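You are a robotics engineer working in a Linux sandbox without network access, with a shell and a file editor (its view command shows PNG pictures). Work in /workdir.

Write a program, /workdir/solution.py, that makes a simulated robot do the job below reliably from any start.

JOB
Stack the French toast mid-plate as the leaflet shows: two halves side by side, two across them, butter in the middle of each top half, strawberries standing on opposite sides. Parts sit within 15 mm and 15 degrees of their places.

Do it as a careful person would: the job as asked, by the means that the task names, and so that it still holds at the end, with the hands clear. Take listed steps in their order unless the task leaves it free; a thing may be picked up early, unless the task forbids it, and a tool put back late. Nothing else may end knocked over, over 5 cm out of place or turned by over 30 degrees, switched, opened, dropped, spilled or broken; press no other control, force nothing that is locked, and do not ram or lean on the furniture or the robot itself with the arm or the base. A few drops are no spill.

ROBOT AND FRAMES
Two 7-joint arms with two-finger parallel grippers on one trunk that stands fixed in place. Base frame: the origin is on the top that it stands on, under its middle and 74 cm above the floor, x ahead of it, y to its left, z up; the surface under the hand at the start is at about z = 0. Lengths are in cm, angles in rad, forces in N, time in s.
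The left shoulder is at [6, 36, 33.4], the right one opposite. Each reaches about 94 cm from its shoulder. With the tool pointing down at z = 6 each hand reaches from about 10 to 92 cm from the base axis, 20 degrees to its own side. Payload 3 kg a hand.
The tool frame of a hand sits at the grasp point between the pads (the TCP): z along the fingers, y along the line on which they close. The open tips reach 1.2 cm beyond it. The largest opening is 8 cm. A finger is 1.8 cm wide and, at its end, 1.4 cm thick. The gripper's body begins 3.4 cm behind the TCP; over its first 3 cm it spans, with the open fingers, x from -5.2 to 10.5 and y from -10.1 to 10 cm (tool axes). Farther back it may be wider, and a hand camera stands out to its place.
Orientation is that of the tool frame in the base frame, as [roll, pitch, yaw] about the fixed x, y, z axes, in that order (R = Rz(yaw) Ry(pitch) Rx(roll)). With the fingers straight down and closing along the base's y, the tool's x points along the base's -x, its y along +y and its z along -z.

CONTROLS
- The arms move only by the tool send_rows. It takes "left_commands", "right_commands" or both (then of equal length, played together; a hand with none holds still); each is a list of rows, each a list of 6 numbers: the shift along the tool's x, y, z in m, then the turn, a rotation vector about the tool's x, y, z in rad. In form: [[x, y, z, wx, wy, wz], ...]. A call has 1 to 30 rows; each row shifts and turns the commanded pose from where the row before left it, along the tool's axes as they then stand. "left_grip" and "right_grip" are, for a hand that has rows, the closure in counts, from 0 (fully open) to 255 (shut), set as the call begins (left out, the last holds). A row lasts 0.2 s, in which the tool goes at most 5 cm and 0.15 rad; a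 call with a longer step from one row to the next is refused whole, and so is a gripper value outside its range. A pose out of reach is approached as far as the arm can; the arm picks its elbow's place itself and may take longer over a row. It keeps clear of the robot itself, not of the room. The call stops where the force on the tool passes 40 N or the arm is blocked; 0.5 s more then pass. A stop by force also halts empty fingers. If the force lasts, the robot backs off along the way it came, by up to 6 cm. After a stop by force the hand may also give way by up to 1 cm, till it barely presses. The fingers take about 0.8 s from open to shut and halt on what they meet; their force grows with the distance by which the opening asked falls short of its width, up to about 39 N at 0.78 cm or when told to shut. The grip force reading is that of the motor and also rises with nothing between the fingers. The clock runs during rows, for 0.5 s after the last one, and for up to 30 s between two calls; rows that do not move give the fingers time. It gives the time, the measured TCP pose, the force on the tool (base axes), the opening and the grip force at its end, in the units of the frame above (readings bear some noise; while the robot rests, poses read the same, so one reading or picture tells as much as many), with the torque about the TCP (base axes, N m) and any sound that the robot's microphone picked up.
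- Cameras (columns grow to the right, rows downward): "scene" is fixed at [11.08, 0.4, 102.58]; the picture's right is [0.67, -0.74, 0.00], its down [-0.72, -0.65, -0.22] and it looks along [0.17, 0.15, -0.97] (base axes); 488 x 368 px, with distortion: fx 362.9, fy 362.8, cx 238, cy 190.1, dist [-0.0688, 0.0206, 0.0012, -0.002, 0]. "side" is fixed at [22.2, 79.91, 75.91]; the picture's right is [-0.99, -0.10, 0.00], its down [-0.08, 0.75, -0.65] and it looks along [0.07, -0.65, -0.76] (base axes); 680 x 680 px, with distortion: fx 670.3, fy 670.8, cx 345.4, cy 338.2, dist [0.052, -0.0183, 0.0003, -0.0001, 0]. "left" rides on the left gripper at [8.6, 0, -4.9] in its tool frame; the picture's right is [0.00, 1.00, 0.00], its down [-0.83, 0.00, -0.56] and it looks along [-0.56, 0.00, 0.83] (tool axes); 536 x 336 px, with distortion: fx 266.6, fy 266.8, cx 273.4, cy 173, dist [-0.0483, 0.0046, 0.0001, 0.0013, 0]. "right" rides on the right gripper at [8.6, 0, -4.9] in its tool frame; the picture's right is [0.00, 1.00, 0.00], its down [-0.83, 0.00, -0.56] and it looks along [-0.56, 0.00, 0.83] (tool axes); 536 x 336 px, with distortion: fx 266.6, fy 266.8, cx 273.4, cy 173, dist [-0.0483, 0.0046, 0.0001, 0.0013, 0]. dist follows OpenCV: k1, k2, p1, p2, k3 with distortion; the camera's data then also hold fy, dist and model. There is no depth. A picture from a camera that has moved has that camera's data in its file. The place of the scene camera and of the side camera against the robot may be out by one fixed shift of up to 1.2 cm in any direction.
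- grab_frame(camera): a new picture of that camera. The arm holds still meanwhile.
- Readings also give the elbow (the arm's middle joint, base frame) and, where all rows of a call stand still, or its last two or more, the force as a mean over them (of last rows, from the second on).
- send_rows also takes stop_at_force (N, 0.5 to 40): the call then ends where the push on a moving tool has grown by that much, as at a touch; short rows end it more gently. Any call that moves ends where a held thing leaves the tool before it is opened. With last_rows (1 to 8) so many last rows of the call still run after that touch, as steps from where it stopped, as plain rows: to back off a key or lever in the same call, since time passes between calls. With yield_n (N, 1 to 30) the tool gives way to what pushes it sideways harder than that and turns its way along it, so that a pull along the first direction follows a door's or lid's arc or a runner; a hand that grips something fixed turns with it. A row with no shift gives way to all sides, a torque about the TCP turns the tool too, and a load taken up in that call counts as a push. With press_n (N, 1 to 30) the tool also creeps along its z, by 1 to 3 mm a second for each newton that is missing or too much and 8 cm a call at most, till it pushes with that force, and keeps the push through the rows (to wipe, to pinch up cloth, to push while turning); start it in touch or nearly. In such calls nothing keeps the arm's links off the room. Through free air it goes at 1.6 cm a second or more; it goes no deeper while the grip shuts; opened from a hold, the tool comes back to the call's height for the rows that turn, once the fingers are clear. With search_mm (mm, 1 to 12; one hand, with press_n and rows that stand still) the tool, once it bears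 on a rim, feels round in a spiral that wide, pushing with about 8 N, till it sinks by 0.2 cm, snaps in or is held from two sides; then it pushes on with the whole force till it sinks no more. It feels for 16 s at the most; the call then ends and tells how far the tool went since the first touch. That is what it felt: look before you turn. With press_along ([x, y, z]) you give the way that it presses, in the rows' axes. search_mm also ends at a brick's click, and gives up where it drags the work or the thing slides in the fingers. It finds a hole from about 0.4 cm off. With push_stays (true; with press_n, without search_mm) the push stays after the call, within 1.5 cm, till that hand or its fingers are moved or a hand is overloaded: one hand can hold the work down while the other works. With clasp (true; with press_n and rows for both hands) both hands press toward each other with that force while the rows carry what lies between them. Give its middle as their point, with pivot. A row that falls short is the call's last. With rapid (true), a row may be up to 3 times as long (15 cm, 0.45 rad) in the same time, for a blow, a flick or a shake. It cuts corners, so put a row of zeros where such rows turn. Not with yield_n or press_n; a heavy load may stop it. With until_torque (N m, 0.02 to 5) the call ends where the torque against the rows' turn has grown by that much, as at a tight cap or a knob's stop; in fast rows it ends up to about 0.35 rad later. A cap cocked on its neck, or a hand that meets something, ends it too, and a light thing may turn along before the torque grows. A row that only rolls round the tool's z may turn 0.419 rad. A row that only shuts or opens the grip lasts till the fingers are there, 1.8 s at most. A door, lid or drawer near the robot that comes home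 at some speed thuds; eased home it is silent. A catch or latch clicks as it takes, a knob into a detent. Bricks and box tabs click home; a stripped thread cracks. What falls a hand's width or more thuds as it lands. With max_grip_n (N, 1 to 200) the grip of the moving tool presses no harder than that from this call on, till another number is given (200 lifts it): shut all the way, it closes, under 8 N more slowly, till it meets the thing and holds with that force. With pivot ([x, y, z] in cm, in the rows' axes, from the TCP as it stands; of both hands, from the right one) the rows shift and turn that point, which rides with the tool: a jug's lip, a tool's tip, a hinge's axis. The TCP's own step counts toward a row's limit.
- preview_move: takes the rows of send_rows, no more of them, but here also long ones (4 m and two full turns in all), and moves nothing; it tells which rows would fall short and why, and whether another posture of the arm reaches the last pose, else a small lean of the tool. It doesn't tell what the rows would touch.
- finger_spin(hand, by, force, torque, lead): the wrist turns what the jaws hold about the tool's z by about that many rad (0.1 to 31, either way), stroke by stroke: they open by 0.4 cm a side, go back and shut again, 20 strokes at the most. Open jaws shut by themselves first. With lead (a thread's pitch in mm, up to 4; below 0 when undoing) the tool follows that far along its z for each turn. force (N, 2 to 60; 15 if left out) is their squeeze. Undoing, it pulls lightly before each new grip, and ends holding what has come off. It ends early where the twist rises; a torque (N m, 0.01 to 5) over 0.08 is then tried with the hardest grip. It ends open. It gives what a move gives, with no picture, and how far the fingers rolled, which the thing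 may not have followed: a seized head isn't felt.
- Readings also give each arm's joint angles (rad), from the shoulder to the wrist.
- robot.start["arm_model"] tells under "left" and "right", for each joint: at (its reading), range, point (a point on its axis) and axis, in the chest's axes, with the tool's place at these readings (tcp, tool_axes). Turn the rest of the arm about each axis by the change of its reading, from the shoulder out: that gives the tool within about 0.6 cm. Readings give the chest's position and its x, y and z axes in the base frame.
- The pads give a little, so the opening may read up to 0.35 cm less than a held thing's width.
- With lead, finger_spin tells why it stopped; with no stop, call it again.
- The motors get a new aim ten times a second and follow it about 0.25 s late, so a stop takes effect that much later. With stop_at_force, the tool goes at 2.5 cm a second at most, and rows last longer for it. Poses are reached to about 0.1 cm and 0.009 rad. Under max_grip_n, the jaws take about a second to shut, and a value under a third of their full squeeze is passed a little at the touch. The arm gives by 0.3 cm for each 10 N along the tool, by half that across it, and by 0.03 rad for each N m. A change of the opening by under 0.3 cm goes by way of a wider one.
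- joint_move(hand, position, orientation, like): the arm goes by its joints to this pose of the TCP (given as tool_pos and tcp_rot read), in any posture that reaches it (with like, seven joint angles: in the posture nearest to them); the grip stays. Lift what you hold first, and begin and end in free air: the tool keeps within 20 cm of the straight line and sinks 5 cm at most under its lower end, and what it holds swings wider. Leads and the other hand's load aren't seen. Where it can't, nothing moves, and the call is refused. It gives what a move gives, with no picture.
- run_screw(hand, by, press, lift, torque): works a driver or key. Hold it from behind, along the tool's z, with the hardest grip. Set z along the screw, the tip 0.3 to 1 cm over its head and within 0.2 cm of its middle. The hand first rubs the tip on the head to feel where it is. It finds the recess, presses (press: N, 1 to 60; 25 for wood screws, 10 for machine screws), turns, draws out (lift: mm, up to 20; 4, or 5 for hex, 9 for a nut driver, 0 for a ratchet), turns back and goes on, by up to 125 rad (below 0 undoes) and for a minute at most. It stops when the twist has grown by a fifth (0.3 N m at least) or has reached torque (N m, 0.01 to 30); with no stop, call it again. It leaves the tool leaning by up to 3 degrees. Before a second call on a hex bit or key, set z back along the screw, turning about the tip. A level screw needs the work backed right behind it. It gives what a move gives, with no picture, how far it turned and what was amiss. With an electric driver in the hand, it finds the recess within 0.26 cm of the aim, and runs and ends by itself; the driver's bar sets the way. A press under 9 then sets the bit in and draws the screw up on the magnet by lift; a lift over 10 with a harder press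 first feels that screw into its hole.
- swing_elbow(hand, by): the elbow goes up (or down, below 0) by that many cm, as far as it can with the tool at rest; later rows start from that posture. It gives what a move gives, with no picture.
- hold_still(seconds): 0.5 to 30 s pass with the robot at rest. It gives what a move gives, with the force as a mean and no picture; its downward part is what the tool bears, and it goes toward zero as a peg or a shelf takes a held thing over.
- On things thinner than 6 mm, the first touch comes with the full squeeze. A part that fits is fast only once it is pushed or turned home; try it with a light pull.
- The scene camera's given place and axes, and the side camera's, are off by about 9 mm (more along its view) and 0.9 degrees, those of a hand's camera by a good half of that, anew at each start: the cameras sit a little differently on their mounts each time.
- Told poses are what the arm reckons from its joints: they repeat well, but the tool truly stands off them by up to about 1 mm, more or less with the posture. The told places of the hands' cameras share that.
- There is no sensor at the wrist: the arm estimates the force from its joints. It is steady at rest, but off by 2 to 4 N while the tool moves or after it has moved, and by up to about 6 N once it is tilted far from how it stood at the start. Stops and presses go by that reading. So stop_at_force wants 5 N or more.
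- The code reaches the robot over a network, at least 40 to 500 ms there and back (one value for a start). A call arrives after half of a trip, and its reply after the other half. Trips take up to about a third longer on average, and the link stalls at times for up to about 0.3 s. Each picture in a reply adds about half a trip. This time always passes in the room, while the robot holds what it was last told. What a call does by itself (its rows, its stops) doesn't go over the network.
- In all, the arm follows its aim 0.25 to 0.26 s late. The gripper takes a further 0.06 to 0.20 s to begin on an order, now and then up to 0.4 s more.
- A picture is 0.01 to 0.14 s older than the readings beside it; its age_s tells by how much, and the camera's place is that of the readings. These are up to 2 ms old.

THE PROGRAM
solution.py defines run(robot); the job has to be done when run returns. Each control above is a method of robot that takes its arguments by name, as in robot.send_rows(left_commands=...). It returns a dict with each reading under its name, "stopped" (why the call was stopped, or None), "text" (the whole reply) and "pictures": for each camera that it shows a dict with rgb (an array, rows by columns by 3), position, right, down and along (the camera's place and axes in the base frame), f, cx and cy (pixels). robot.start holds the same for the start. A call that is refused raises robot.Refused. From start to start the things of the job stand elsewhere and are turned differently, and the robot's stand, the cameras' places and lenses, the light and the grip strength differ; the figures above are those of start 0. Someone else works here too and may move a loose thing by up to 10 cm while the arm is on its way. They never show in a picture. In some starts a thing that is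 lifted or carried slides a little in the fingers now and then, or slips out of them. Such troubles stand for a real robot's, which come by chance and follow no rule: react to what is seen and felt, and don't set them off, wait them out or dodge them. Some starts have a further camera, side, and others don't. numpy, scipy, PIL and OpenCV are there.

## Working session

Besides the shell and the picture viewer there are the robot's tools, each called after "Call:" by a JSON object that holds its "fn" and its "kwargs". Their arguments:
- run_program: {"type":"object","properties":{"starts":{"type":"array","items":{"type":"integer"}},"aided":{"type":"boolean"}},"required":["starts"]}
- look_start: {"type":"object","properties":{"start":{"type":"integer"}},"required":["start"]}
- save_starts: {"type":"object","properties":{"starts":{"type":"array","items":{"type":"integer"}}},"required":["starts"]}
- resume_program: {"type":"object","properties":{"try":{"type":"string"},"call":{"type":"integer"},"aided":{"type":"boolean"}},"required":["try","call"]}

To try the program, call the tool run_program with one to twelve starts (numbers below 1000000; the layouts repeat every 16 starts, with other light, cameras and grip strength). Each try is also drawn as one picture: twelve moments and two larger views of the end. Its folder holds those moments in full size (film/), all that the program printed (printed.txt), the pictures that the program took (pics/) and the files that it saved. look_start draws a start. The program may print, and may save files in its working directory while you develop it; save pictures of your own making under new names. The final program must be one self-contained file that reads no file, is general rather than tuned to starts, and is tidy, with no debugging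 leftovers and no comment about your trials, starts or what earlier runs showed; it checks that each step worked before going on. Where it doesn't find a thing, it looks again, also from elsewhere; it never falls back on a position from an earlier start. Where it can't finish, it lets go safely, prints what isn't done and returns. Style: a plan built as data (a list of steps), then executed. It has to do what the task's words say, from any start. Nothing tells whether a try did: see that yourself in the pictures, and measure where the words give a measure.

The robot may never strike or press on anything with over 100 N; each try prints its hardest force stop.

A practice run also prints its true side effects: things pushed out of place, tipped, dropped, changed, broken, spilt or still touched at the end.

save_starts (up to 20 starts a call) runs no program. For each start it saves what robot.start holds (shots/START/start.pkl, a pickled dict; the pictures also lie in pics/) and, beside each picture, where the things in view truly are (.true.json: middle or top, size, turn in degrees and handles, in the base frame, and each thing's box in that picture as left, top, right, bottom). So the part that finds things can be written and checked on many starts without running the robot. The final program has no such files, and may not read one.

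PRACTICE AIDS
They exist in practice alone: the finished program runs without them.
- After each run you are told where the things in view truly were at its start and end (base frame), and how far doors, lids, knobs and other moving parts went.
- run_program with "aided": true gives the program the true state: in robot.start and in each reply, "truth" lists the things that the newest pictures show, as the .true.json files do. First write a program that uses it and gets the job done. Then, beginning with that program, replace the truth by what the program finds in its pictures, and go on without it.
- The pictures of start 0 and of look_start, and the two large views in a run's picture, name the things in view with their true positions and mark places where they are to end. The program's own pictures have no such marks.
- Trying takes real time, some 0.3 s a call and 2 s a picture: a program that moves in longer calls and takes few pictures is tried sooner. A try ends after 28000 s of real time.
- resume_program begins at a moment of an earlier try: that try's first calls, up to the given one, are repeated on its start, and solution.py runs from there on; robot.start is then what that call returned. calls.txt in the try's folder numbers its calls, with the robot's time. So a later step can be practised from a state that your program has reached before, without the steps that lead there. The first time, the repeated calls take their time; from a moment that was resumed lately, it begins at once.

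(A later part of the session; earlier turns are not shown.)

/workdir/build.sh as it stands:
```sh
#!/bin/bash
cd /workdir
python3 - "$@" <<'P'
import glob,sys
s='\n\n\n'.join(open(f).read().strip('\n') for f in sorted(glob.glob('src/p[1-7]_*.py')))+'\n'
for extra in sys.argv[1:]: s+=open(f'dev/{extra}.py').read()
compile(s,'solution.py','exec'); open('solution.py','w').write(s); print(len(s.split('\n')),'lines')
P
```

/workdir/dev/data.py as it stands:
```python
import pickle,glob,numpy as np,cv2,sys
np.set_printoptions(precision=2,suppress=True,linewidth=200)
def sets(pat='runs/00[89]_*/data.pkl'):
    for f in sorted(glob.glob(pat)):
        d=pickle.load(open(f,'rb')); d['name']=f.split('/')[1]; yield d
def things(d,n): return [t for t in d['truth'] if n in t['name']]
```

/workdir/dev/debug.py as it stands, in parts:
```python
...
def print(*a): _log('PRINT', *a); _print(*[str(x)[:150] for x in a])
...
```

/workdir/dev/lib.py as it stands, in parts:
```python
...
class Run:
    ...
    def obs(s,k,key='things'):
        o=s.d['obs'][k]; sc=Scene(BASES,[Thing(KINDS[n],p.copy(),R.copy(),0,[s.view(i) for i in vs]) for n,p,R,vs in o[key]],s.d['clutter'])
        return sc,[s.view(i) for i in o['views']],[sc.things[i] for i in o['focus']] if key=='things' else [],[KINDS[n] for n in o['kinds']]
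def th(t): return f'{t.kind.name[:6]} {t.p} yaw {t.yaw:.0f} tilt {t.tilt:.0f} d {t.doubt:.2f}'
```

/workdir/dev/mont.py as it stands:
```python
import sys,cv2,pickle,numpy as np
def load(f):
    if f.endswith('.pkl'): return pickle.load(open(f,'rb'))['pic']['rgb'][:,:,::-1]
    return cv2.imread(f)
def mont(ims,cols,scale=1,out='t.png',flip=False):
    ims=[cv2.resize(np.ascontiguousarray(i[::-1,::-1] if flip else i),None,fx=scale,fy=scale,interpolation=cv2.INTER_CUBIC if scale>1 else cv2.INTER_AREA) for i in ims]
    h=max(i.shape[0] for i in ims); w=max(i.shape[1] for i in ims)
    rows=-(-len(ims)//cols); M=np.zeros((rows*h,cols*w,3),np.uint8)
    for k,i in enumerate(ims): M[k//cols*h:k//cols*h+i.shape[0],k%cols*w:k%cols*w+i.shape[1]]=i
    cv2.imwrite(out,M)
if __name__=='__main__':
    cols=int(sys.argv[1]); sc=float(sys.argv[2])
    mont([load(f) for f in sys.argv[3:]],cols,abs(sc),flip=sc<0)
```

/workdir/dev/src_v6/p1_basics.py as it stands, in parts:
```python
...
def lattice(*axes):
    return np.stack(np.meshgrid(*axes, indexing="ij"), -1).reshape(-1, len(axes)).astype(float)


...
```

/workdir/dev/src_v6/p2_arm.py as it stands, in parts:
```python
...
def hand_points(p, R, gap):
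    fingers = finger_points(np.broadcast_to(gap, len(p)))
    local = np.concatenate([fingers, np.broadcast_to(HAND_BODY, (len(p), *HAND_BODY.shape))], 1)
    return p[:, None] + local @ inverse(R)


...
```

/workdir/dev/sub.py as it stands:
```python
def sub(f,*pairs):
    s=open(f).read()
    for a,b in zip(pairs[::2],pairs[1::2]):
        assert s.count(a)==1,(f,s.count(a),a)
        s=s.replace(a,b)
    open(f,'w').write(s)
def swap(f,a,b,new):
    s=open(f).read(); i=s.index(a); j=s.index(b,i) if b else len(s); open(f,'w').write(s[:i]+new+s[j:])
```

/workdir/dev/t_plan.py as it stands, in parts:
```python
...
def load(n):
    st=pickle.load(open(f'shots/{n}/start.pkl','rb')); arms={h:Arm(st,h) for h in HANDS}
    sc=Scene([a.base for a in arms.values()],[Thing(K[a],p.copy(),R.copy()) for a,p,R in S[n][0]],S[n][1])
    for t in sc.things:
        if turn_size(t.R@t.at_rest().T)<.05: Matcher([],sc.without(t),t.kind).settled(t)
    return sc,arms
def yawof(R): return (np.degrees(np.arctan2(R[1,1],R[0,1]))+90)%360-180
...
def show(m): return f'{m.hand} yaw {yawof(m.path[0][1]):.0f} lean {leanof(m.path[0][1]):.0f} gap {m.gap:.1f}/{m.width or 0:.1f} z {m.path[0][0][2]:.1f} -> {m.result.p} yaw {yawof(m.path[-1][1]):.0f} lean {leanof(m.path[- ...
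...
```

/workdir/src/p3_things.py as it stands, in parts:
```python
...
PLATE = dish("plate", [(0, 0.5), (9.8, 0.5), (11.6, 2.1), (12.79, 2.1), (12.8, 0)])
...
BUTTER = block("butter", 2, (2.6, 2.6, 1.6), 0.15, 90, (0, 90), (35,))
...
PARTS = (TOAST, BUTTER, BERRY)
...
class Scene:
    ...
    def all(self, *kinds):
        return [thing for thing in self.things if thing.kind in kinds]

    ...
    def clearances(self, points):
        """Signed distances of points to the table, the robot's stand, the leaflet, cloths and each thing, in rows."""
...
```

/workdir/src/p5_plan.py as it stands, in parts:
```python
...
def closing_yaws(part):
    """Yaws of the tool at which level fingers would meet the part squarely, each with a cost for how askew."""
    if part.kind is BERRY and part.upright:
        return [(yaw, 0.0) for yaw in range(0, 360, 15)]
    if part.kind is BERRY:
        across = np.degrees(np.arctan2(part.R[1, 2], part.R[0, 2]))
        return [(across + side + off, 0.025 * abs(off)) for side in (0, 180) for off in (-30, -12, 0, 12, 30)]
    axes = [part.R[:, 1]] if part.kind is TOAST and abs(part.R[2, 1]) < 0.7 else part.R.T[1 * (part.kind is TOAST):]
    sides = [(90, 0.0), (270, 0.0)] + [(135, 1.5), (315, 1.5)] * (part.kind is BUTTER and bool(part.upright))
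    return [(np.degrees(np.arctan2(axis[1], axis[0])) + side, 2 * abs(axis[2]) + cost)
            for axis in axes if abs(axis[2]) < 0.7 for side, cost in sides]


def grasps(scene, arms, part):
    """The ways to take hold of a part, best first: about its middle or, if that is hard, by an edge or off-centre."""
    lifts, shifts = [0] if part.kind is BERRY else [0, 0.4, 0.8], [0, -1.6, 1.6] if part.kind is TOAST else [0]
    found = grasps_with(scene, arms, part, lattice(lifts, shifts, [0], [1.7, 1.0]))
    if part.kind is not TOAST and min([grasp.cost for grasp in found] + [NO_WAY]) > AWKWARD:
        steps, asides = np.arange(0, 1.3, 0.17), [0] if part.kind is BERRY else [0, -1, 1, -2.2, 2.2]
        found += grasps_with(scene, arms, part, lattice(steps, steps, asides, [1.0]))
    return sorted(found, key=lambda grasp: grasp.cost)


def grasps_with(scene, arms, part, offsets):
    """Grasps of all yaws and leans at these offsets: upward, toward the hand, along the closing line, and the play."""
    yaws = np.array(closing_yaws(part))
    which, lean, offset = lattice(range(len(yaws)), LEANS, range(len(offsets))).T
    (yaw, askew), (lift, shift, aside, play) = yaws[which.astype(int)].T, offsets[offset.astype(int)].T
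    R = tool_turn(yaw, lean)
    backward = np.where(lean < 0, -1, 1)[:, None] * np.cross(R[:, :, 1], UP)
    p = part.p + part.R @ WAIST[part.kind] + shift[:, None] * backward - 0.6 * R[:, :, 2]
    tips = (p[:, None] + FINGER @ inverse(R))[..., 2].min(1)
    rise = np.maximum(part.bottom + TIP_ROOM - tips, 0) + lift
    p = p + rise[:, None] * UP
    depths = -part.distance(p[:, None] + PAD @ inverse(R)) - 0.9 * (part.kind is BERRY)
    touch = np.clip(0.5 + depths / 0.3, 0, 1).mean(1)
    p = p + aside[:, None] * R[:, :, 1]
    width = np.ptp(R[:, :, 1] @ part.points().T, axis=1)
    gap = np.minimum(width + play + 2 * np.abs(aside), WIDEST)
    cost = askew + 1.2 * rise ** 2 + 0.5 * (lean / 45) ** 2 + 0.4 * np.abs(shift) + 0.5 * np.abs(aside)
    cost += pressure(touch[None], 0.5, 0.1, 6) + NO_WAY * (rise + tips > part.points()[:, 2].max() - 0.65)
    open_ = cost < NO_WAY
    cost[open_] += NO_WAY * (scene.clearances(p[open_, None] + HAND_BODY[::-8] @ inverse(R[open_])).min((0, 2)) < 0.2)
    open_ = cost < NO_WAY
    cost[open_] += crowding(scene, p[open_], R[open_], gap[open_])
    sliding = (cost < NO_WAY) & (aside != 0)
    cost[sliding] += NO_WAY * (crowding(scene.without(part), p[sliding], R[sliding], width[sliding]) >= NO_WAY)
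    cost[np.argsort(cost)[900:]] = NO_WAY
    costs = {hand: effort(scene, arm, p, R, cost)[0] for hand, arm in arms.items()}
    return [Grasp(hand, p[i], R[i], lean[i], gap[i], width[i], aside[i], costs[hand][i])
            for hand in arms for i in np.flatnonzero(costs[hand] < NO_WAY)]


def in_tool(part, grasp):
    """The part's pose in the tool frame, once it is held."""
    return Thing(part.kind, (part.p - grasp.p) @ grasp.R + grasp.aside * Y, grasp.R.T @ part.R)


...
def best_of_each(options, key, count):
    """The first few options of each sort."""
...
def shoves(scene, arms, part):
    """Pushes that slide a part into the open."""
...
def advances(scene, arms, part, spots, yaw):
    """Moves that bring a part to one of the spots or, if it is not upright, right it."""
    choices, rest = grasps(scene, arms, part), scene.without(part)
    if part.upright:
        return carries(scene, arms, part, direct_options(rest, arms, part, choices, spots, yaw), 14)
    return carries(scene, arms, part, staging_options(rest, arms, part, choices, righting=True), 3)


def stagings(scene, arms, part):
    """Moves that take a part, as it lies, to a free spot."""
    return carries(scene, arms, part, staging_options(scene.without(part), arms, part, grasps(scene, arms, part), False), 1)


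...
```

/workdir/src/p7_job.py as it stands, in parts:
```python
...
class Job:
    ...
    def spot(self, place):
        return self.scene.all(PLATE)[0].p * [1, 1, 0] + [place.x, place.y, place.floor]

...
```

```bash
cd /workdir && cat dev/show.py dev/t_plan.py dev/lib.py; python3 dev/show.py 023_start500012 v68 v70 v76 v77
```

```text
exec(open('dev/lib.py').read())
# show.py run obs... : views of each observation with masks and fitted outlines
r=Run(sys.argv[1]); ims=[]
for k in sys.argv[2:]:
    if k[0]=='v': ims.append(draw(r.view(int(k[1:])),kinds=())); continue
    sc,V,_,_=r.obs(int(k),'after' if 'after' in r.d['obs'][int(k)] else 'things')
    ims+=[draw(w,kinds=PARTS+(PLATE,),fits=sc.things) for w in V]
mont(ims,2 if len(ims)<5 else 3,1.5 if len(ims)<5 else 1,flip=True)
exec(open('dev/lib.py').read())
import time
S=pickle.load(open('dev/scenes.pkl','rb'))
K={k.name:k for k in GROUND+PARTS}
STEPS=[(TOAST,(-3.65,0,.5),90),(TOAST,(3.65,0,.5),90),(TOAST,(0,-3.65,2.7),0),(TOAST,(0,3.65,2.7),0),(BUTTER,(0,-2.7,4.9),0),(BUTTER,(0,2.7,4.9),0),(BERRY,(0,-7.8,.5),0),(BERRY,(0,7.8,.5),0)]
def load(n):
    st=pickle.load(open(f'shots/{n}/start.pkl','rb')); arms={h:Arm(st,h) for h in HANDS}
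    sc=Scene([a.base for a in arms.values()],[Thing(K[a],p.copy(),R.copy()) for a,p,R in S[n][0]],S[n][1])
    for t in sc.things:
        if turn_size(t.R@t.at_rest().T)<.05: Matcher([],sc.without(t),t.kind).settled(t)
    return sc,arms
def yawof(R): return (np.degrees(np.arctan2(R[1,1],R[0,1]))+90)%360-180
def leanof(R): return np.degrees(np.arcsin(R[2,0]))
def show(m): return f'{m.hand} yaw {yawof(m.path[0][1]):.0f} lean {leanof(m.path[0][1]):.0f} gap {m.gap:.1f}/{m.width or 0:.1f} z {m.path[0][0][2]:.1f} -> {m.result.p} yaw {yawof(m.path[-1][1]):.0f} lean {leanof(m.path[-1][1]):.0f} h {max(p[2] for p,R in m.path):.1f} n {len(m.path)}'
def sim(n):
    sc,arms=load(n); pl=sc.all(PLATE)[0]; done=[]
    for i,(kind,off,yaw) in enumerate(STEPS):
        spot=pl.p*[1,1,0]+off
        part=min((t for t in sc.all(kind) if t not in done),key=lambda t:min([g.cost for g in grasps(sc,arms,t)]+[NO_WAY])+2*(not t.upright)+.02*np.linalg.norm(t.p-spot))
        for k in range(5):
            t0=time.time(); m=next(chain(advances(sc,arms,part,spot[None],yaw),detours(sc,arms,part,spot[None],yaw,[t for t in sc.all(*PARTS) if t not in done])),None); dt=time.time()-t0
            if m is None: print(n,i,kind.name,part.p,round(part.tilt),'NONE',f'{dt:.1f}s'); return
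            there=np.linalg.norm((m.result.p-spot)[:2])<.3; sc.working=arms[m.hand]
            if '-v' in sys.argv or not there or abs(leanof(m.path[0][1]))>25 or m.path[0][0][2]-m.part.bottom>2.2:
                print(n,i,m.part.kind.name[:6],m.part.p,round(m.part.tilt),show(m),f'{dt:.1f}s',flush=True)
            vars(m.part).update(vars(m.result))
            if there: break
        else: print('LOOP'); return
        done.append(part)
        if i in(1,3):
            for t in done[-2:]:
                d=-unit((t.p-pl.p)*[1,1,0]); m=next(pushes(sc,arms,t,Thing(TOAST,t.p+.95*d,t.R),d),None)
                if m is None or '-v' in sys.argv or abs(leanof(m.path[0][1]))>10: print(n,i,'nudge',m and show(m))
                t.p+=.95*d
if __name__=='__main__':
    for n in [int(a) for a in sys.argv[1:] if a[0]!='-'] or range(16): sim(n)
import sys; sys.path.insert(0,'/workdir/dev')
from data import *
from mont import mont
exec(''.join(open(f).read() for f in sorted(glob.glob('/workdir/src/p[1-5]_*.py'))))
def mk(v,cam=None):
    w=View(v['pic'],cam or Camera(),v['pose'],v['gap']); w.rgb=np.clip(np.exp(w.log)-6,0,255).astype(np.uint8); return w
def tint(d,hand):
    pl=np.array(things(d,'plate')[0]['centre']); o=[]
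    for v in d['views']:
        if v['hand']==hand and v['tag']=='cal':
            w=mk(v); u=w.project(pl+lattice(np.arange(-7,8.),np.arange(-7,8.),[-.6]))[0]
            o.append([np.median(w.sample(c,u,0)) for c in w.chroma()])
    return np.mean(o,0)-PLATE_TINT
COL={PLATE:(255,120,0),PAN:(0,255,0),BOARD:(255,0,255),TOAST:(0,255,255),BUTTER:(255,255,255),BERRY:(255,255,0)}
def draw(w,kinds=COL,fits=()):
    im=np.ascontiguousarray(w.rgb[:,:,::-1]); im[cv2.morphologyEx(w.blocked,cv2.MORPH_GRADIENT,disc(1))>0]=(90,90,90)
    for k in kinds: im[np.abs(w.edges(k)-.5)<.3]=COL[k]
    for t in fits:
        for u in w.project(w.outline(t)[0])[0]: cv2.circle(im,(int(round(u[0])),int(round(u[1]))),1 if t.kind in GROUND else 0,(0,0,255) if t.kind is not BERRY else (0,255,0),-1)
    return im
NAME={PLATE:'plate',PAN:'skillet',BOARD:'board',TOAST:'toast',BUTTER:'butter',BERRY:'straw'}
BASES=[np.array([6,36.]),np.array([6,-36.])]
def err(d,t):
    ts=things(d,NAME[t.kind])
    if not ts: return None
    g=min(ts,key=lambda g:np.linalg.norm(g['centre']-t.p)); e=t.p-g['centre']
    if t.kind is PAN: e=e+8.45*np.array([-np.cos(np.radians(g['yaw'])),-np.sin(np.radians(g['yaw'])),0]); e[2]=0
    tl=t.tilt if t.kind is BERRY else min(t.tilt,180-t.tilt); gt=g['tilt'] if t.kind is BERRY else min(g['tilt'],180-g['tilt'])
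    sy=t.kind.symmetry; ey=((t.yaw-g['yaw']+sy/2)%sy-sy/2)*(1) if sy and gt<5 else 0
    return e,tl,gt,ey
def setup(d):
    sc=Scene(BASES); cams={h:Camera() for h in HANDS}; V=[mk(v,cams[v['hand']]) for v in d['views']]
    for w,v in zip(V,d['views']): w.tag,w.hand=v['tag'],v['hand']
    update(sc,[w for w in V if w.tag=='survey'],kinds=[PLATE]); pl=sc.all(PLATE)[0]; P=[]
    for h in HANDS:
        calibrate(cams[h],[w for w in V if w.hand==h and w.tag in('survey','cal') and in_sight(pl,w)],pl); P.append(err(d,pl)[0][:2])
        for w in V:
            if w.hand==h: w.refresh()
    return sc,cams,V,P
def crop(w,t,im,size=260,span=None):
    u,z=w.project(t.p); h=(span or t.kind.size[0]*.85)*w.focal[0]/z; s=size/(2*h)
    return cv2.warpAffine(im,np.array([[-s,0,size/2+s*u[0]],[0,-s,size/2+s*u[1]]]),(size,size),flags=cv2.INTER_NEAREST)
def true(d,kind):
    return [(Thing(kind,np.array(g['centre'],float),turn(UP,g['yaw'])),g) for g in things(d,NAME[kind])]
def zoom(w,t,fits,size=260,span=None):
    u,z=w.project(t.p); h=(span or t.kind.size[0]*.85)*w.focal[0]/z; s=size/(2*h); M=np.array([[-s,0,size/2+s*u[0]],[0,-s,size/2+s*u[1]]])
    im=cv2.warpAffine(np.ascontiguousarray(w.rgb[:,:,::-1]),M,(size,size),flags=cv2.INTER_CUBIC)
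    e=cv2.warpAffine(w.edges(t.kind).astype(np.float32),M,(size,size)); im[np.abs(e)<.7/s]=(255,255,0)
    for f,c in zip(fits,((0,0,255),(0,255,0),(255,0,255),(255,255,255))):
        for q in w.project(w.outline(f)[0])[0]: cv2.circle(im,tuple(np.round(M@[*q,1]).astype(int)),1,c,-1)
    return im

KINDS={k.name:k for k in GROUND+PARTS}
class Run:
    def __init__(s,n):
        s.dir=sorted(glob.glob(f'/workdir/runs/*{n}' if 'start' in str(n) else f'/workdir/runs/{int(n):03d}_*'))[-1]; s.d=pickle.load(open(s.dir+'/run.pkl','rb')); s.cams={h:Camera(*c) for h,c in s.d['cams'].items()}; s.V={}
    def view(s,i):
        if i not in s.V: v=s.d['views'][i]; w=s.V[i]=mk(v,s.cams[v['hand']]); w.n=i; w.truth=v['truth']; w.note_backgrounds(Scene(BASES,[Thing(KINDS[n],p,R) for n,p,R,_ in [o for o in s.d['obs'] if 'after' in o and min(o['views'],default=0)<=i][-1]['after']]))
        return s.V[i]
    def obs(s,k,key='things'):
        o=s.d['obs'][k]; sc=Scene(BASES,[Thing(KINDS[n],p.copy(),R.copy(),0,[s.view(i) for i in vs]) for n,p,R,vs in o[key]],s.d['clutter'])
        return sc,[s.view(i) for i in o['views']],[sc.things[i] for i in o['focus']] if key=='things' else [],[KINDS[n] for n in o['kinds']]
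def th(t): return f'{t.kind.name[:6]} {t.p} yaw {t.yaw:.0f} tilt {t.tilt:.0f} d {t.doubt:.2f}'
```

View /workdir/t.png

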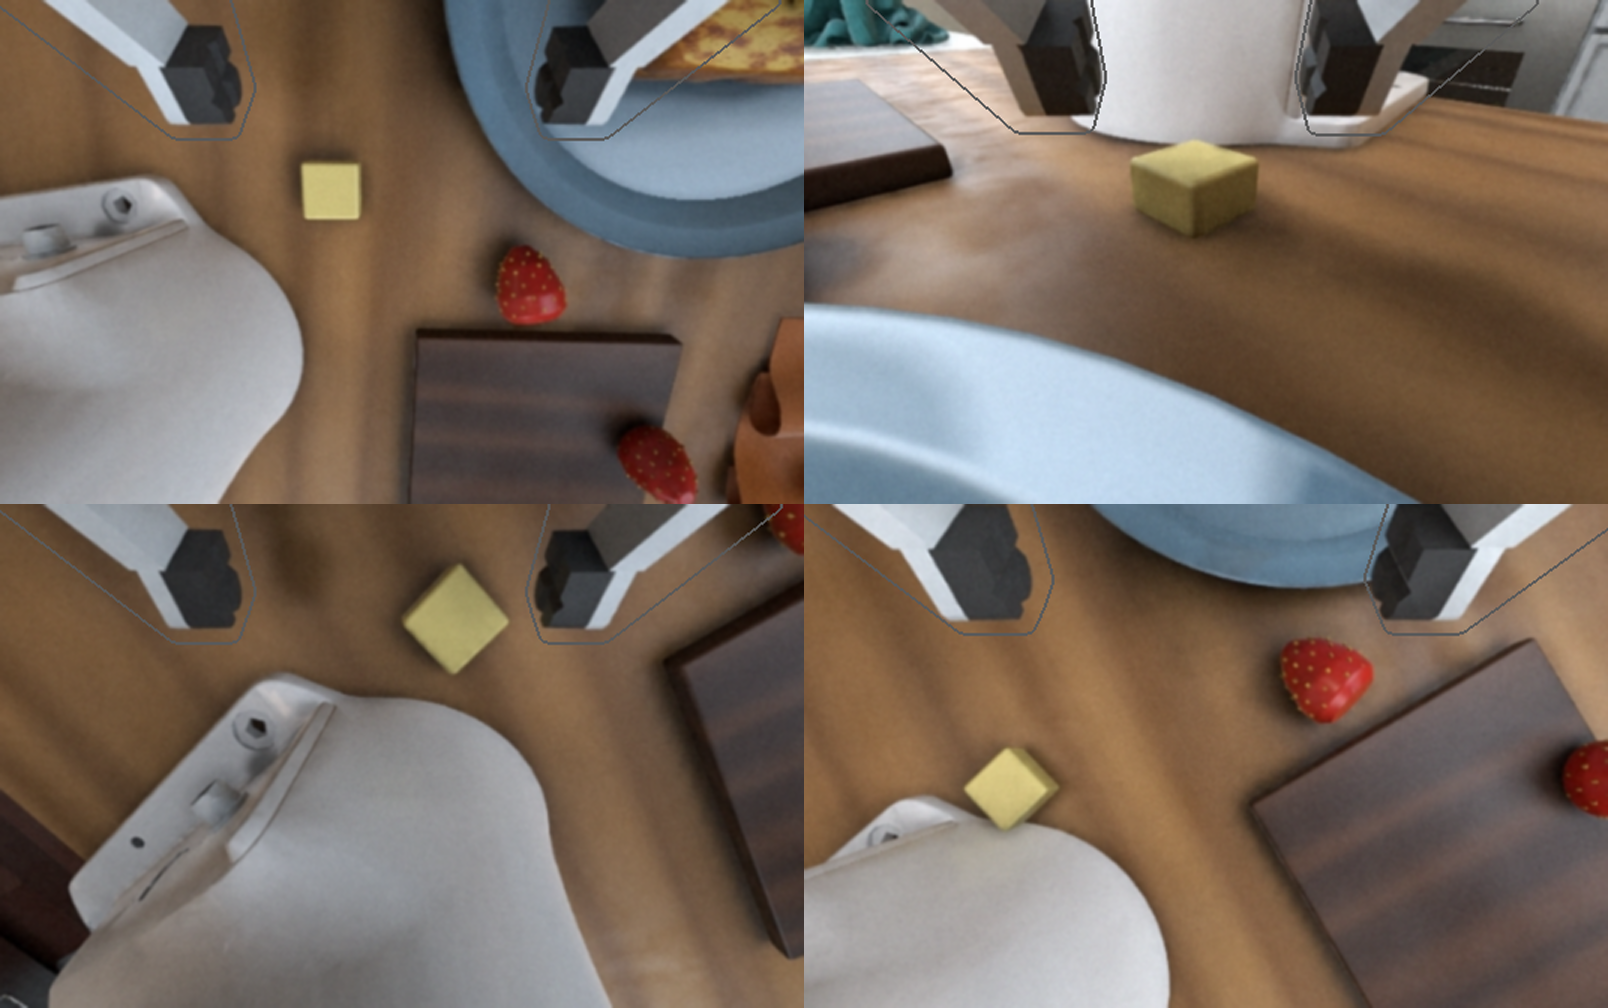

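```bash
cd /workdir && python3 - <<'E'
exec(open('dev/sub.py').read())
sub('src/p5_plan.py',
'''    sides = [(90, 0.0), (270, 0.0)] + [(135, 1.5), (315, 1.5)] * (part.kind is BUTTER and bool(part.upright))
    return [(np.degrees(np.arctan2(axis[1], axis[0])) + side, 2 * abs(axis[2]) + cost)
            for axis in axes if abs(axis[2]) < 0.7 for side, cost in sides]
''','''    return [(np.degrees(np.arctan2(axis[1], axis[0])) + side, 2 * abs(axis[2]))
            for axis in axes if abs(axis[2]) < 0.7 for side in (90, 270)]
''',
'''    found = grasps_with(scene, arms, part, lattice(lifts, shifts, [0], [1.7, 1.0]))
''','''    square = closing_yaws(part)
    diagonal = [(yaw + 45, 1.5) for yaw, _ in square if part.kind is BUTTER and part.upright]
    found = grasps_with(scene, arms, part, square + diagonal, lattice(lifts, shifts, [0], [1.7, 1.0]))
''',
'''grasps_with(scene, arms, part, lattice(steps, steps, asides, [1.0]))''','''grasps_with(scene, arms, part, square, lattice(steps, steps, asides, [1.0]))''',
'''def grasps_with(scene, arms, part, offsets):
    """Grasps of all yaws and leans at these offsets: upward, toward the hand, along the closing line, and the play."""
    yaws = np.array(closing_yaws(part))
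''','''def grasps_with(scene, arms, part, yaws, offsets):
    """Grasps of these yaws, all leans and these offsets: upward, toward the hand, along the closing line, and the play."""
''',
'''yaws[which.astype(int)].T, offsets''','''np.array(yaws)[which.astype(int)].T, offsets''')
E
cat > dev/t_opt.py <<'E'
exec(open('dev/t_plan.py').read().split("if __name__")[0])
# t_opt.py RUN obs kind x y : grasp options for the part nearest to x y
r=Run(sys.argv[1]); sc=r.obs(int(sys.argv[2]),'after')[0]; arms=load(int(sys.argv[1].split('start')[1])%16)[1]
t=min(sc.all(*PARTS),key=lambda t:np.linalg.norm(t.p[:2]-[float(a) for a in sys.argv[3:5]])); print(th(t))
G=grasps(sc,arms,t); print(len(G))
for g in best_of_each(G,lambda g:(g.hand,round(yawof(g.R)),g.lean),1)[:22]:
    h=in_tool(t,g); print(f'{g.hand} y{yawof(g.R):.0f} l{g.lean:.0f} cost {g.cost:.2f} aside {g.aside} w {g.width:.1f} p {g.p} held {h.p} stand {sc.clearances(hand_points(g.p[None],g.R[None],g.gap))[1].min():.2f}')
pl=sc.all(PLATE)[0]; spot=pl.p*[1,1,0]+([0,2.7,4.9] if t.kind is BUTTER else [0,7.8,.5])
for m in islice(advances(sc,arms,t,spot[None],0),5): print('adv',show(m))
for m in islice(stagings(sc,arms,t),3): print('stage',show(m))
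for m in islice(shoves(sc,arms,t),5): print('shove',show(m))
E
python3 dev/t_opt.py 023_start500012 39 14.8 -26.8;  python3 dev/t_opt.py 023_start500012 41 13.2 -28.5; python3 dev/t_opt.py 023_start500012 33 17.3 -51
```

```text
butter [ 14.76 -26.79   0.8 ] yaw 3 tilt 0 d 0.00
205
right y93 l50 cost 4.23 aside 0.0 w 2.6 p [ 14.7  -25.66   1.71] held [ 0.03 -0.    1.46] stand 0.23
right y93 l45 cost 4.42 aside -1.0 w 2.6 p [ 15.7  -25.47   1.73] held [0.24 0.   1.56] stand 0.36
right y93 l39 cost 4.81 aside -1.0 w 2.6 p [ 15.7  -25.52   1.75] held [ 0.36 -0.    1.51] stand 0.34
right y93 l54 cost 4.97 aside 0.0 w 2.6 p [ 14.7  -25.63   1.85] held [-0.17  0.    1.56] stand 0.25
left y-87 l-30 cost 5.00 aside 0.0 w 2.6 p [ 14.69 -25.31   1.74] held [-0.82  0.    1.56] stand 0.42
left y3 l32 cost 5.06 aside 2.2 w 2.6 p [ 15.82 -24.54   1.74] held [ 0.49 -0.    1.42] stand 0.45
left y-87 l-34 cost 5.27 aside 0.0 w 2.6 p [ 14.7  -25.61   1.75] held [-0.45  0.    1.45] stand 0.34
left y-177 l-24 cost 6.61 aside -2.2 w 2.6 p [ 16.09 -24.53   1.71] held [-0.94  0.    1.42] stand 0.39
left y3 l39 cost 7.97 aside 2.2 w 2.6 p [ 15.71 -24.55   2.26] held [-0.1 -0.   1.8] stand 0.31
right y93 l58 cost 8.04 aside 0.0 w 2.6 p [ 14.71 -25.78   2.33] held [-0.76  0.    1.67] stand 0.14
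right y3 l39 cost 8.16 aside 2.2 w 2.6 p [ 15.71 -24.55   2.26] held [-0.1 -0.   1.8] stand 0.31
left y-87 l-38 cost 9.61 aside 0.0 w 2.6 p [ 14.71 -25.75   2.43] held [ 0.18 -0.    1.93] stand 0.20
right y-87 l-38 cost 10.00 aside 0.0 w 2.6 p [ 14.7  -25.58   2.43] held [0.04 0.   2.03] stand 0.34
adv right yaw 93 lean 50 gap 3.6/2.6 z 1.7 -> [ 31.77 -13.55   5.7 ] yaw 90 lean 50 h 11.0 n 6
adv right yaw 93 lean 50 gap 3.6/2.6 z 1.7 -> [ 31.77 -13.55   5.7 ] yaw 90 lean 50 h 11.0 n 6
adv right yaw 93 lean 45 gap 5.6/2.6 z 1.7 -> [ 31.77 -13.55   5.7 ] yaw 90 lean 45 h 11.0 n 6
adv right yaw 93 lean 45 gap 5.6/2.6 z 1.7 -> [ 31.77 -13.55   5.7 ] yaw 90 lean 45 h 11.0 n 6
adv right yaw 93 lean 50 gap 3.6/2.6 z 1.7 -> [ 31.77 -13.55   5.7 ] yaw 0 lean 50 h 11.0 n 6
stage right yaw 93 lean 45 gap 5.6/2.6 z 1.7 -> [ 27.5 -62.5   0.8] yaw 0 lean 45 h 9.0 n 14
stage right yaw 93 lean 45 gap 5.6/2.6 z 1.7 -> [ 27.5 -62.5   0.8] yaw -30 lean 45 h 9.0 n 6
stage right yaw 93 lean 45 gap 5.6/2.6 z 1.7 -> [ 23.  -64.    0.8] yaw -30 lean 45 h 9.0 n 15
butter [ 13.21 -28.55   0.8 ] yaw 13 tilt 0 d 0.00
0
butter [ 17.32 -50.95   0.8 ] yaw 49 tilt 0 d 0.00
566
right y-131 l45 cost 2.39 aside 1.0 w 2.6 p [ 17.69 -52.05   1.73] held [-0.24 -0.    1.08] stand 1.08
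right y-131 l50 cost 2.65 aside 1.0 w 2.6 p [ 17.78 -51.95   1.88] held [-0.53 -0.    1.05] stand 1.25
right y-131 l39 cost 2.84 aside 2.2 w 2.6 p [ 18.74 -52.67   1.75] held [-0.3   0.    0.98] stand 1.72
right y49 l-16 cost 3.20 aside -2.2 w 2.6 p [ 18.88 -52.51   1.82] held [0.12 0.   1.03] stand 0.82
right y-131 l54 cost 3.33 aside 1.0 w 2.6 p [ 17.76 -51.97   1.85] held [-0.57  0.    1.01] stand 1.43
right y4 l39 cost 3.41 aside 0.0 w 3.6 p [ 17.69 -50.92   1.75] held [-0.3   0.    0.98] stand 2.83
right y4 l32 cost 3.55 aside 0.0 w 3.6 p [ 17.64 -50.93   1.74] held [-0.23 -0.    0.97] stand 2.35
right y49 l-8 cost 3.57 aside -2.2 w 2.6 p [ 18.82 -52.58   1.73] held [-0.12  0.    0.96] stand 0.65
right y-131 l8 cost 3.60 aside 2.2 w 2.6 p [ 18.93 -52.45   1.73] held [-0.05  0.    0.94] stand 0.61
right y-131 l32 cost 3.80 aside 2.2 w 2.6 p [ 18.67 -52.76   1.74] held [-0.09 -0.    1.06] stand 1.48
right y49 l24 cost 3.96 aside -2.2 w 2.6 p [ 19.26 -52.07   1.88] held [-0.06 -0.    1.16] stand 0.35
right y-131 l-24 cost 4.12 aside 2.2 w 2.6 p [ 19.14 -52.2    1.88] held [0.22 0.   1.09] stand 0.34
right y49 l-30 cost 4.13 aside -2.2 w 2.6 p [ 18.68 -52.74   1.91] held [0.15 0.   1.2 ] stand 1.39
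right y49 l-34 cost 4.17 aside -2.2 w 2.6 p [ 18.77 -52.64   1.92] held [ 0.35 -0.    1.11] stand 1.49
right y49 l32 cost 4.21 aside -2.2 w 2.6 p [ 19.19 -52.15   1.74] held [-0.23 -0.    0.97] stand 0.35
right y4 l45 cost 5.13 aside 0.0 w 3.6 p [ 17.74 -50.92   2.13] held [-0.64  0.    1.24] stand 3.21
right y49 l-24 cost 5.98 aside -2.2 w 2.6 p [ 18.05 -53.47   1.71] held [-0.94 -0.    1.42] stand 1.57
right y-131 l-16 cost 6.71 aside 2.2 w 2.6 p [ 19.54 -51.75   2.16] held [-0.44  0.    1.54] stand 0.34
adv right yaw -131 lean 45 gap 5.6/2.6 z 1.7 -> [ 31.77 -13.55   5.7 ] yaw 90 lean 45 h 11.0 n 16
adv right yaw -131 lean 45 gap 5.6/2.6 z 1.7 -> [ 31.77 -13.55   5.7 ] yaw 90 lean 45 h 11.0 n 16
adv right yaw -131 lean 50 gap 5.6/2.6 z 1.9 -> [ 31.77 -13.55   5.7 ] yaw 90 lean 50 h 11.0 n 14
adv right yaw -131 lean 50 gap 5.6/2.6 z 1.9 -> [ 31.77 -13.55   5.7 ] yaw 0 lean 50 h 11.0 n 12
adv right yaw -131 lean 45 gap 5.6/2.6 z 1.7 -> [ 31.77 -13.55   5.7 ] yaw 0 lean 45 h 11.0 n 14
stage right yaw -131 lean 45 gap 5.6/2.6 z 1.7 -> [ 26.  -64.    0.8] yaw -90 lean 45 h 4.5 n 6
stage right yaw -131 lean 45 gap 5.6/2.6 z 1.7 -> [ 29.  -61.    0.8] yaw -120 lean 45 h 4.5 n 6
stage right yaw -131 lean 45 gap 5.6/2.6 z 1.7 -> [ 21.5 -64.    0.8] yaw -90 lean 45 h 4.5 n 6
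```

```bash
cd /workdir && ./build.sh debug && python3 dev/dig.py 023 | cut -c1-200 | head -70; python3 dev/t_plan.py 4 9 12 13 | cut -c1-190
```

```text
1806 lines
== 023_start345606 cpu 70 wall 469 calls 428 pics 93
STEP set down the far bottom half 0
 SURPRISE confirm 0.96 [18] seen 47 unseen 1 bad 45 shift [ 0.27 -0.46 0.02] toast [42.11 30.14 1.6 ] yaw 43 tilt 0 d 0.13
 TROUBLE the toast half does not seem to be where it was
STEP set down the far bottom half 1
 obs 9 DENIED toast [38.37 24.58 1.6 ] yaw 44 tilt 0 d 0.20 moved 6.70
STEP lay butter on the right top half 0
 SURPRISE inspect 0.24 [61, 62] seen 96 unseen 0 bad 23 shift [-0.03 0.15 -0.17] butter [ 27.68 -17.34 0.8 ] yaw 93 tilt 0 d 0.31
STEP lay butter on the left top half 0
 TROUBLE the left hand cannot get there in any way
 CARRY right butter [ 32.19 -39.51 1.3 ] y96 l-30 gap 4.3/2.60 -> [ 33.5 -41.5 0.8] y0 l39 tcp [ 32.22 -39.81 2.22] [ 34.25 -41.5 1.85]
== 023_start500001 cpu 80 wall 563 calls 481 pics 102
STEP set down the right top half 0
 # 158 joint_move REFUSED it found no way there; nothing moved
 TROUBLE stopped in row 7 (right hand): the held thing left the tool; the commanded pose is now the measured one
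 obs 21 NEW toast [28.71 33.26 1.6 ] yaw 42 tilt 0 d 0.16 
STEP set down the left top half 0
 # 220 joint_move REFUSED it found no way there; nothing moved
 # 223 joint_move REFUSED it found no way there; nothing moved
 SURPRISE confirm 1.00 [49] seen 48 unseen 0 bad 48 shift [-0.08 0.03 -0.02] toast [28.66 33.26 1.6 ] yaw 42 tilt 0 d 0.11
 TROUBLE the toast half does not seem to be where it was
STEP set down the left top half 1
 SURPRISE inspect 1.00 [50, 51] seen 96 unseen 0 bad 96 shift [-0.13 0.09 -0.03] toast [28.66 33.26 1.6 ] yaw 42 tilt 0 d 0.11
 obs 29 NEW toast [38.24 30.9 1.6 ] yaw 45 tilt 0 d 0.23 
 obs 29 GONE toast [28.66 33.26 1.6 ] yaw 42 tilt 0 d 0.11
STEP lay butter on the left top half 0
 CARRY left butter [ 23.14 -12.97 1.53] y-84 l-16 gap 4.4/2.66 -> [ 24.5 -17.5 2. ] y-60 l16 tcp [ 23.12 -12.81 2.5 ] [ 24.69 -17.83 3.12]
== 023_start500003 cpu 104 wall 706 calls 555 pics 120
STEP set down the far bottom half 0
 TROUBLE stopped in row 13 (left hand): the held thing left the tool; the commanded pose is now the measured one
 obs 9 NEW toast [38.56 46.5 1.6 ] yaw 54 tilt 0 d 0.16 
STEP push the near bottom half home 0
 SURPRISE confirm 0.23 [30] seen 48 unseen 0 bad 11 shift [0.07 0.05 0.03] toast [26.37 11.18 1.6 ] yaw 89 tilt 0 d 0.14
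STEP lay butter on the left top half 0
 SURPRISE confirm 1.00 [73] seen 48 unseen 0 bad 48 shift [ 0.08 -0.06 -0.01] butter [18.5 -8.7 1.85] yaw 48 tilt 33 d 0.16
 TROUBLE the butter does not seem to be where it was
STEP lay butter on the left top half 1
 SURPRISE inspect 1.00 [74, 75] seen 96 unseen 0 bad 96 shift [ 0.11 -0.14 0. ] butter [18.5 -8.7 1.85] yaw 48 tilt 33 d 0.16
 obs 45 NEW butter [15.09 -4.43 0.8 ] yaw 2 tilt 0 d 0.17 
 obs 45 GONE butter [18.5 -8.7 1.85] yaw 48 tilt 33 d 0.16
STEP stand a strawberry on the left 0
 CARRY left strawberry [ 24.18 -25.36 1.41] y-89 l0 gap 4.9/3.18 -> [ 29. -17.5 2.61] y-90 l0 tcp [ 24.16 -24.6 2.25] [ 29. -16.74 3.53]
STEP stand a strawberry on the left 1
 CARRY left strawberry [ 29.03 -17.39 2.61] y90 l-38 gap 4.9/3.18 -> [ 29. -16. 3.] y0 l54 tcp [ 29.02 -17. 3.33] [ 29.71 -16. 2.9 ]
 SURPRISE inspect 0.36 [98, 99] seen 96 unseen 0 bad 0 shift [ 0.5 -0.01 -0.12] strawb [ 29. -16. 3.] yaw -90 tilt 0 d 0.00
STEP stand a strawberry on the left 2
 TROUBLE stopped in row 18 (left hand): the held thing left the tool; the commanded pose is now the measured one
 obs 61 NEW strawb [ 30.24 -16.01 2.61] yaw -17 tilt 108 d 0.18 
STEP stand a strawberry on the left 3
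 CARRY left strawberry [ 30.2 -16.02 2.61] y71 l-38 gap 4.9/3.18 -> [ 27.5 -17.5 3. ] y0 l54 tcp [ 30.33 -15.65 3.33] [ 28.21 -17.5 2.9 ]
 SURPRISE inspect 0.52 [110, 111] seen 96 unseen 0 bad 0 shift [ 0.73 0.01 -0.11] strawb [ 27.5 -17.5 3. ] yaw -90 tilt 0 d 0.00
== 023_start500006 cpu 66 wall 486 calls 410 pics 88
STEP lay butter on the left top half 0
 CARRY right butter [ 32.24 -39.48 1.3 ] y-84 l39 gap 4.3/2.60 -> [ 36.5 -44.5 0.8] y90 l-30 tcp [ 32.28 -39.85 2.17] [ 36.5 -45.17 1.9 ]
STEP lay butter on the left top half 1
 SURPRISE confirm 0.25 [71] seen 48 unseen 0 bad 12 shift [ 0.09 0.06 -0.21] butter [ 36.64 -44.38 0.8 ] yaw 0 tilt 180 d 0.14
== 023_start500009 cpu 97 wall 532 calls 447 pics 98
STEP lay butter on the left top half 1
 CARRY left strawberry [ 21.82 -27.63 3. ] y180 l0 gap 4.9/3.18 -> [ 24.5 -20.5 3. ] y180 l0 tcp [ 21.82 -27.63 2.8 ] [ 24.5 -20.5 2.88]
STEP lay butter on the left top half 2
 CARRY left butter [ 16.47 -32.74 1.3 ] y178 l-30 gap 8.0/2.60 -> [ 35. -17.5 0.8] y-120 l45 tcp [ 18.02 -30.58 2.33] [ 34.7 -18.03 2.86]
 SURPRISE inspect 0.25 [76, 77] seen 96 unseen 0 bad 0 shift [-0.22 -0.19 0.2 ] butter [ 35. -17.5 0.8] yaw -30 tilt 180 d 0.00
== 023_start500012 cpu 169 wall 570 calls 378 pics 81
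STEP lay butter on the right top half 0
 SURPRISE inspect 0.33 [62, 63] seen 96 unseen 0 bad 4 shift [-0.08 0.47 -0.01] butter [ 31.77 -18.95 5.7 ] yaw -90 tilt 0 d 0.00
STEP lay butter on the left top half 0
 TROUBLE the fingers closed on too little
STEP lay butter on the left top half 1
 SURPRISE inspect 0.91 [71, 72] seen 96 unseen 0 bad 87 shift [-0.21 -0.29 -0.09] butter [ 14.76 -26.79 0.8 ] yaw 3 tilt 0 d 0.10
 TROUBLE the right hand cannot get there in any way
4 7 strawb [ 16.23 -18.64   1.41] 108 left yaw 179 lean -8 gap 4.9/3.2 z 2.2 -> [ 27.5  -17.5    2.61] yaw 180 lean -8 h 7.5 n 6 6.0s
4 7 strawb [ 27.5  -17.5    2.61] 108 left yaw 180 lean 50 gap 4.9/3.2 z 3.2 -> [ 26.  -17.5   3. ] yaw -150 lean -38 h 6.0 n 6 2.2s
9 5 strawb [ 21.93 -27.69   3.  ] 0 left yaw 180 lean 0 gap 4.9/3.2 z 2.8 -> [ 24.5 -20.5   3. ] yaw 180 lean 0 h 6.0 n 6 11.2s
9 5 butter [ 16.56 -32.83   1.3 ] 90 left yaw 179 lean -30 gap 8.0/2.6 z 2.3 -> [ 32. -22.   2.] yaw 60 lean 45 h 7.5 n 19 2.0s
12 4 butter [ 17.4 -50.9   0.8] 0 right yaw -134 lean 45 gap 8.0/2.6 z 1.7 -> [ 31.81 -18.97   5.7 ] yaw 90 lean 45 h 11.0 n 14 3.8s
12 5 butter [ 14.87 -26.8    0.8 ] 0 right yaw 92 lean 50 gap 3.6/2.6 z 1.7 -> [ 31.81 -13.57   5.7 ] yaw 90 lean 50 h 11.0 n 6 1.4s
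12 7 strawb [ 24.48 -30.94   1.41] 108 right yaw 75 lean 39 gap 5.1/3.4 z 2.1 -> [ 32.   -59.5    1.41] yaw 0 lean 39 h 6.0 n 6 3.5s
12 7 strawb [ 32.   -59.5    1.41] 108 right yaw -150 lean -34 gap 4.9/3.2 z 2.2 -> [ 30.5 -49.    3. ] yaw -120 lean 58 h 7.5 n 21 3.1s
13 3 toast  [19.48  7.41  1.1 ] 0 left yaw -143 lean 8 gap 0.0/0.0 z 1.8 -> [16.45 11.39  1.1 ] yaw -143 lean 8 h 1.8 n 2 3.5s
13 4 butter [ 15.6  -53.85   0.8 ] 0 right yaw -91 lean 32 gap 4.3/2.6 z 1.7 -> [ 31.2  -18.76   5.7 ] yaw 90 lean 32 h 11.0 n 14 1.1s
13 5 butter [ 17.55 -49.29   1.26] 30 right yaw 7 lean 39 gap 4.3/2.6 z 2.5 -> [ 27.5 -62.5   0.8] yaw -30 lean 50 h 7.5 n 6 1.9s
13 7 strawb [ 22.67 -55.56   1.41] 108 right yaw 101 lean -30 gap 4.9/3.2 z 2.2 -> [ 30.5 -49.    3. ] yaw -120 lean 58 h 7.5 n 19 1.4s
```

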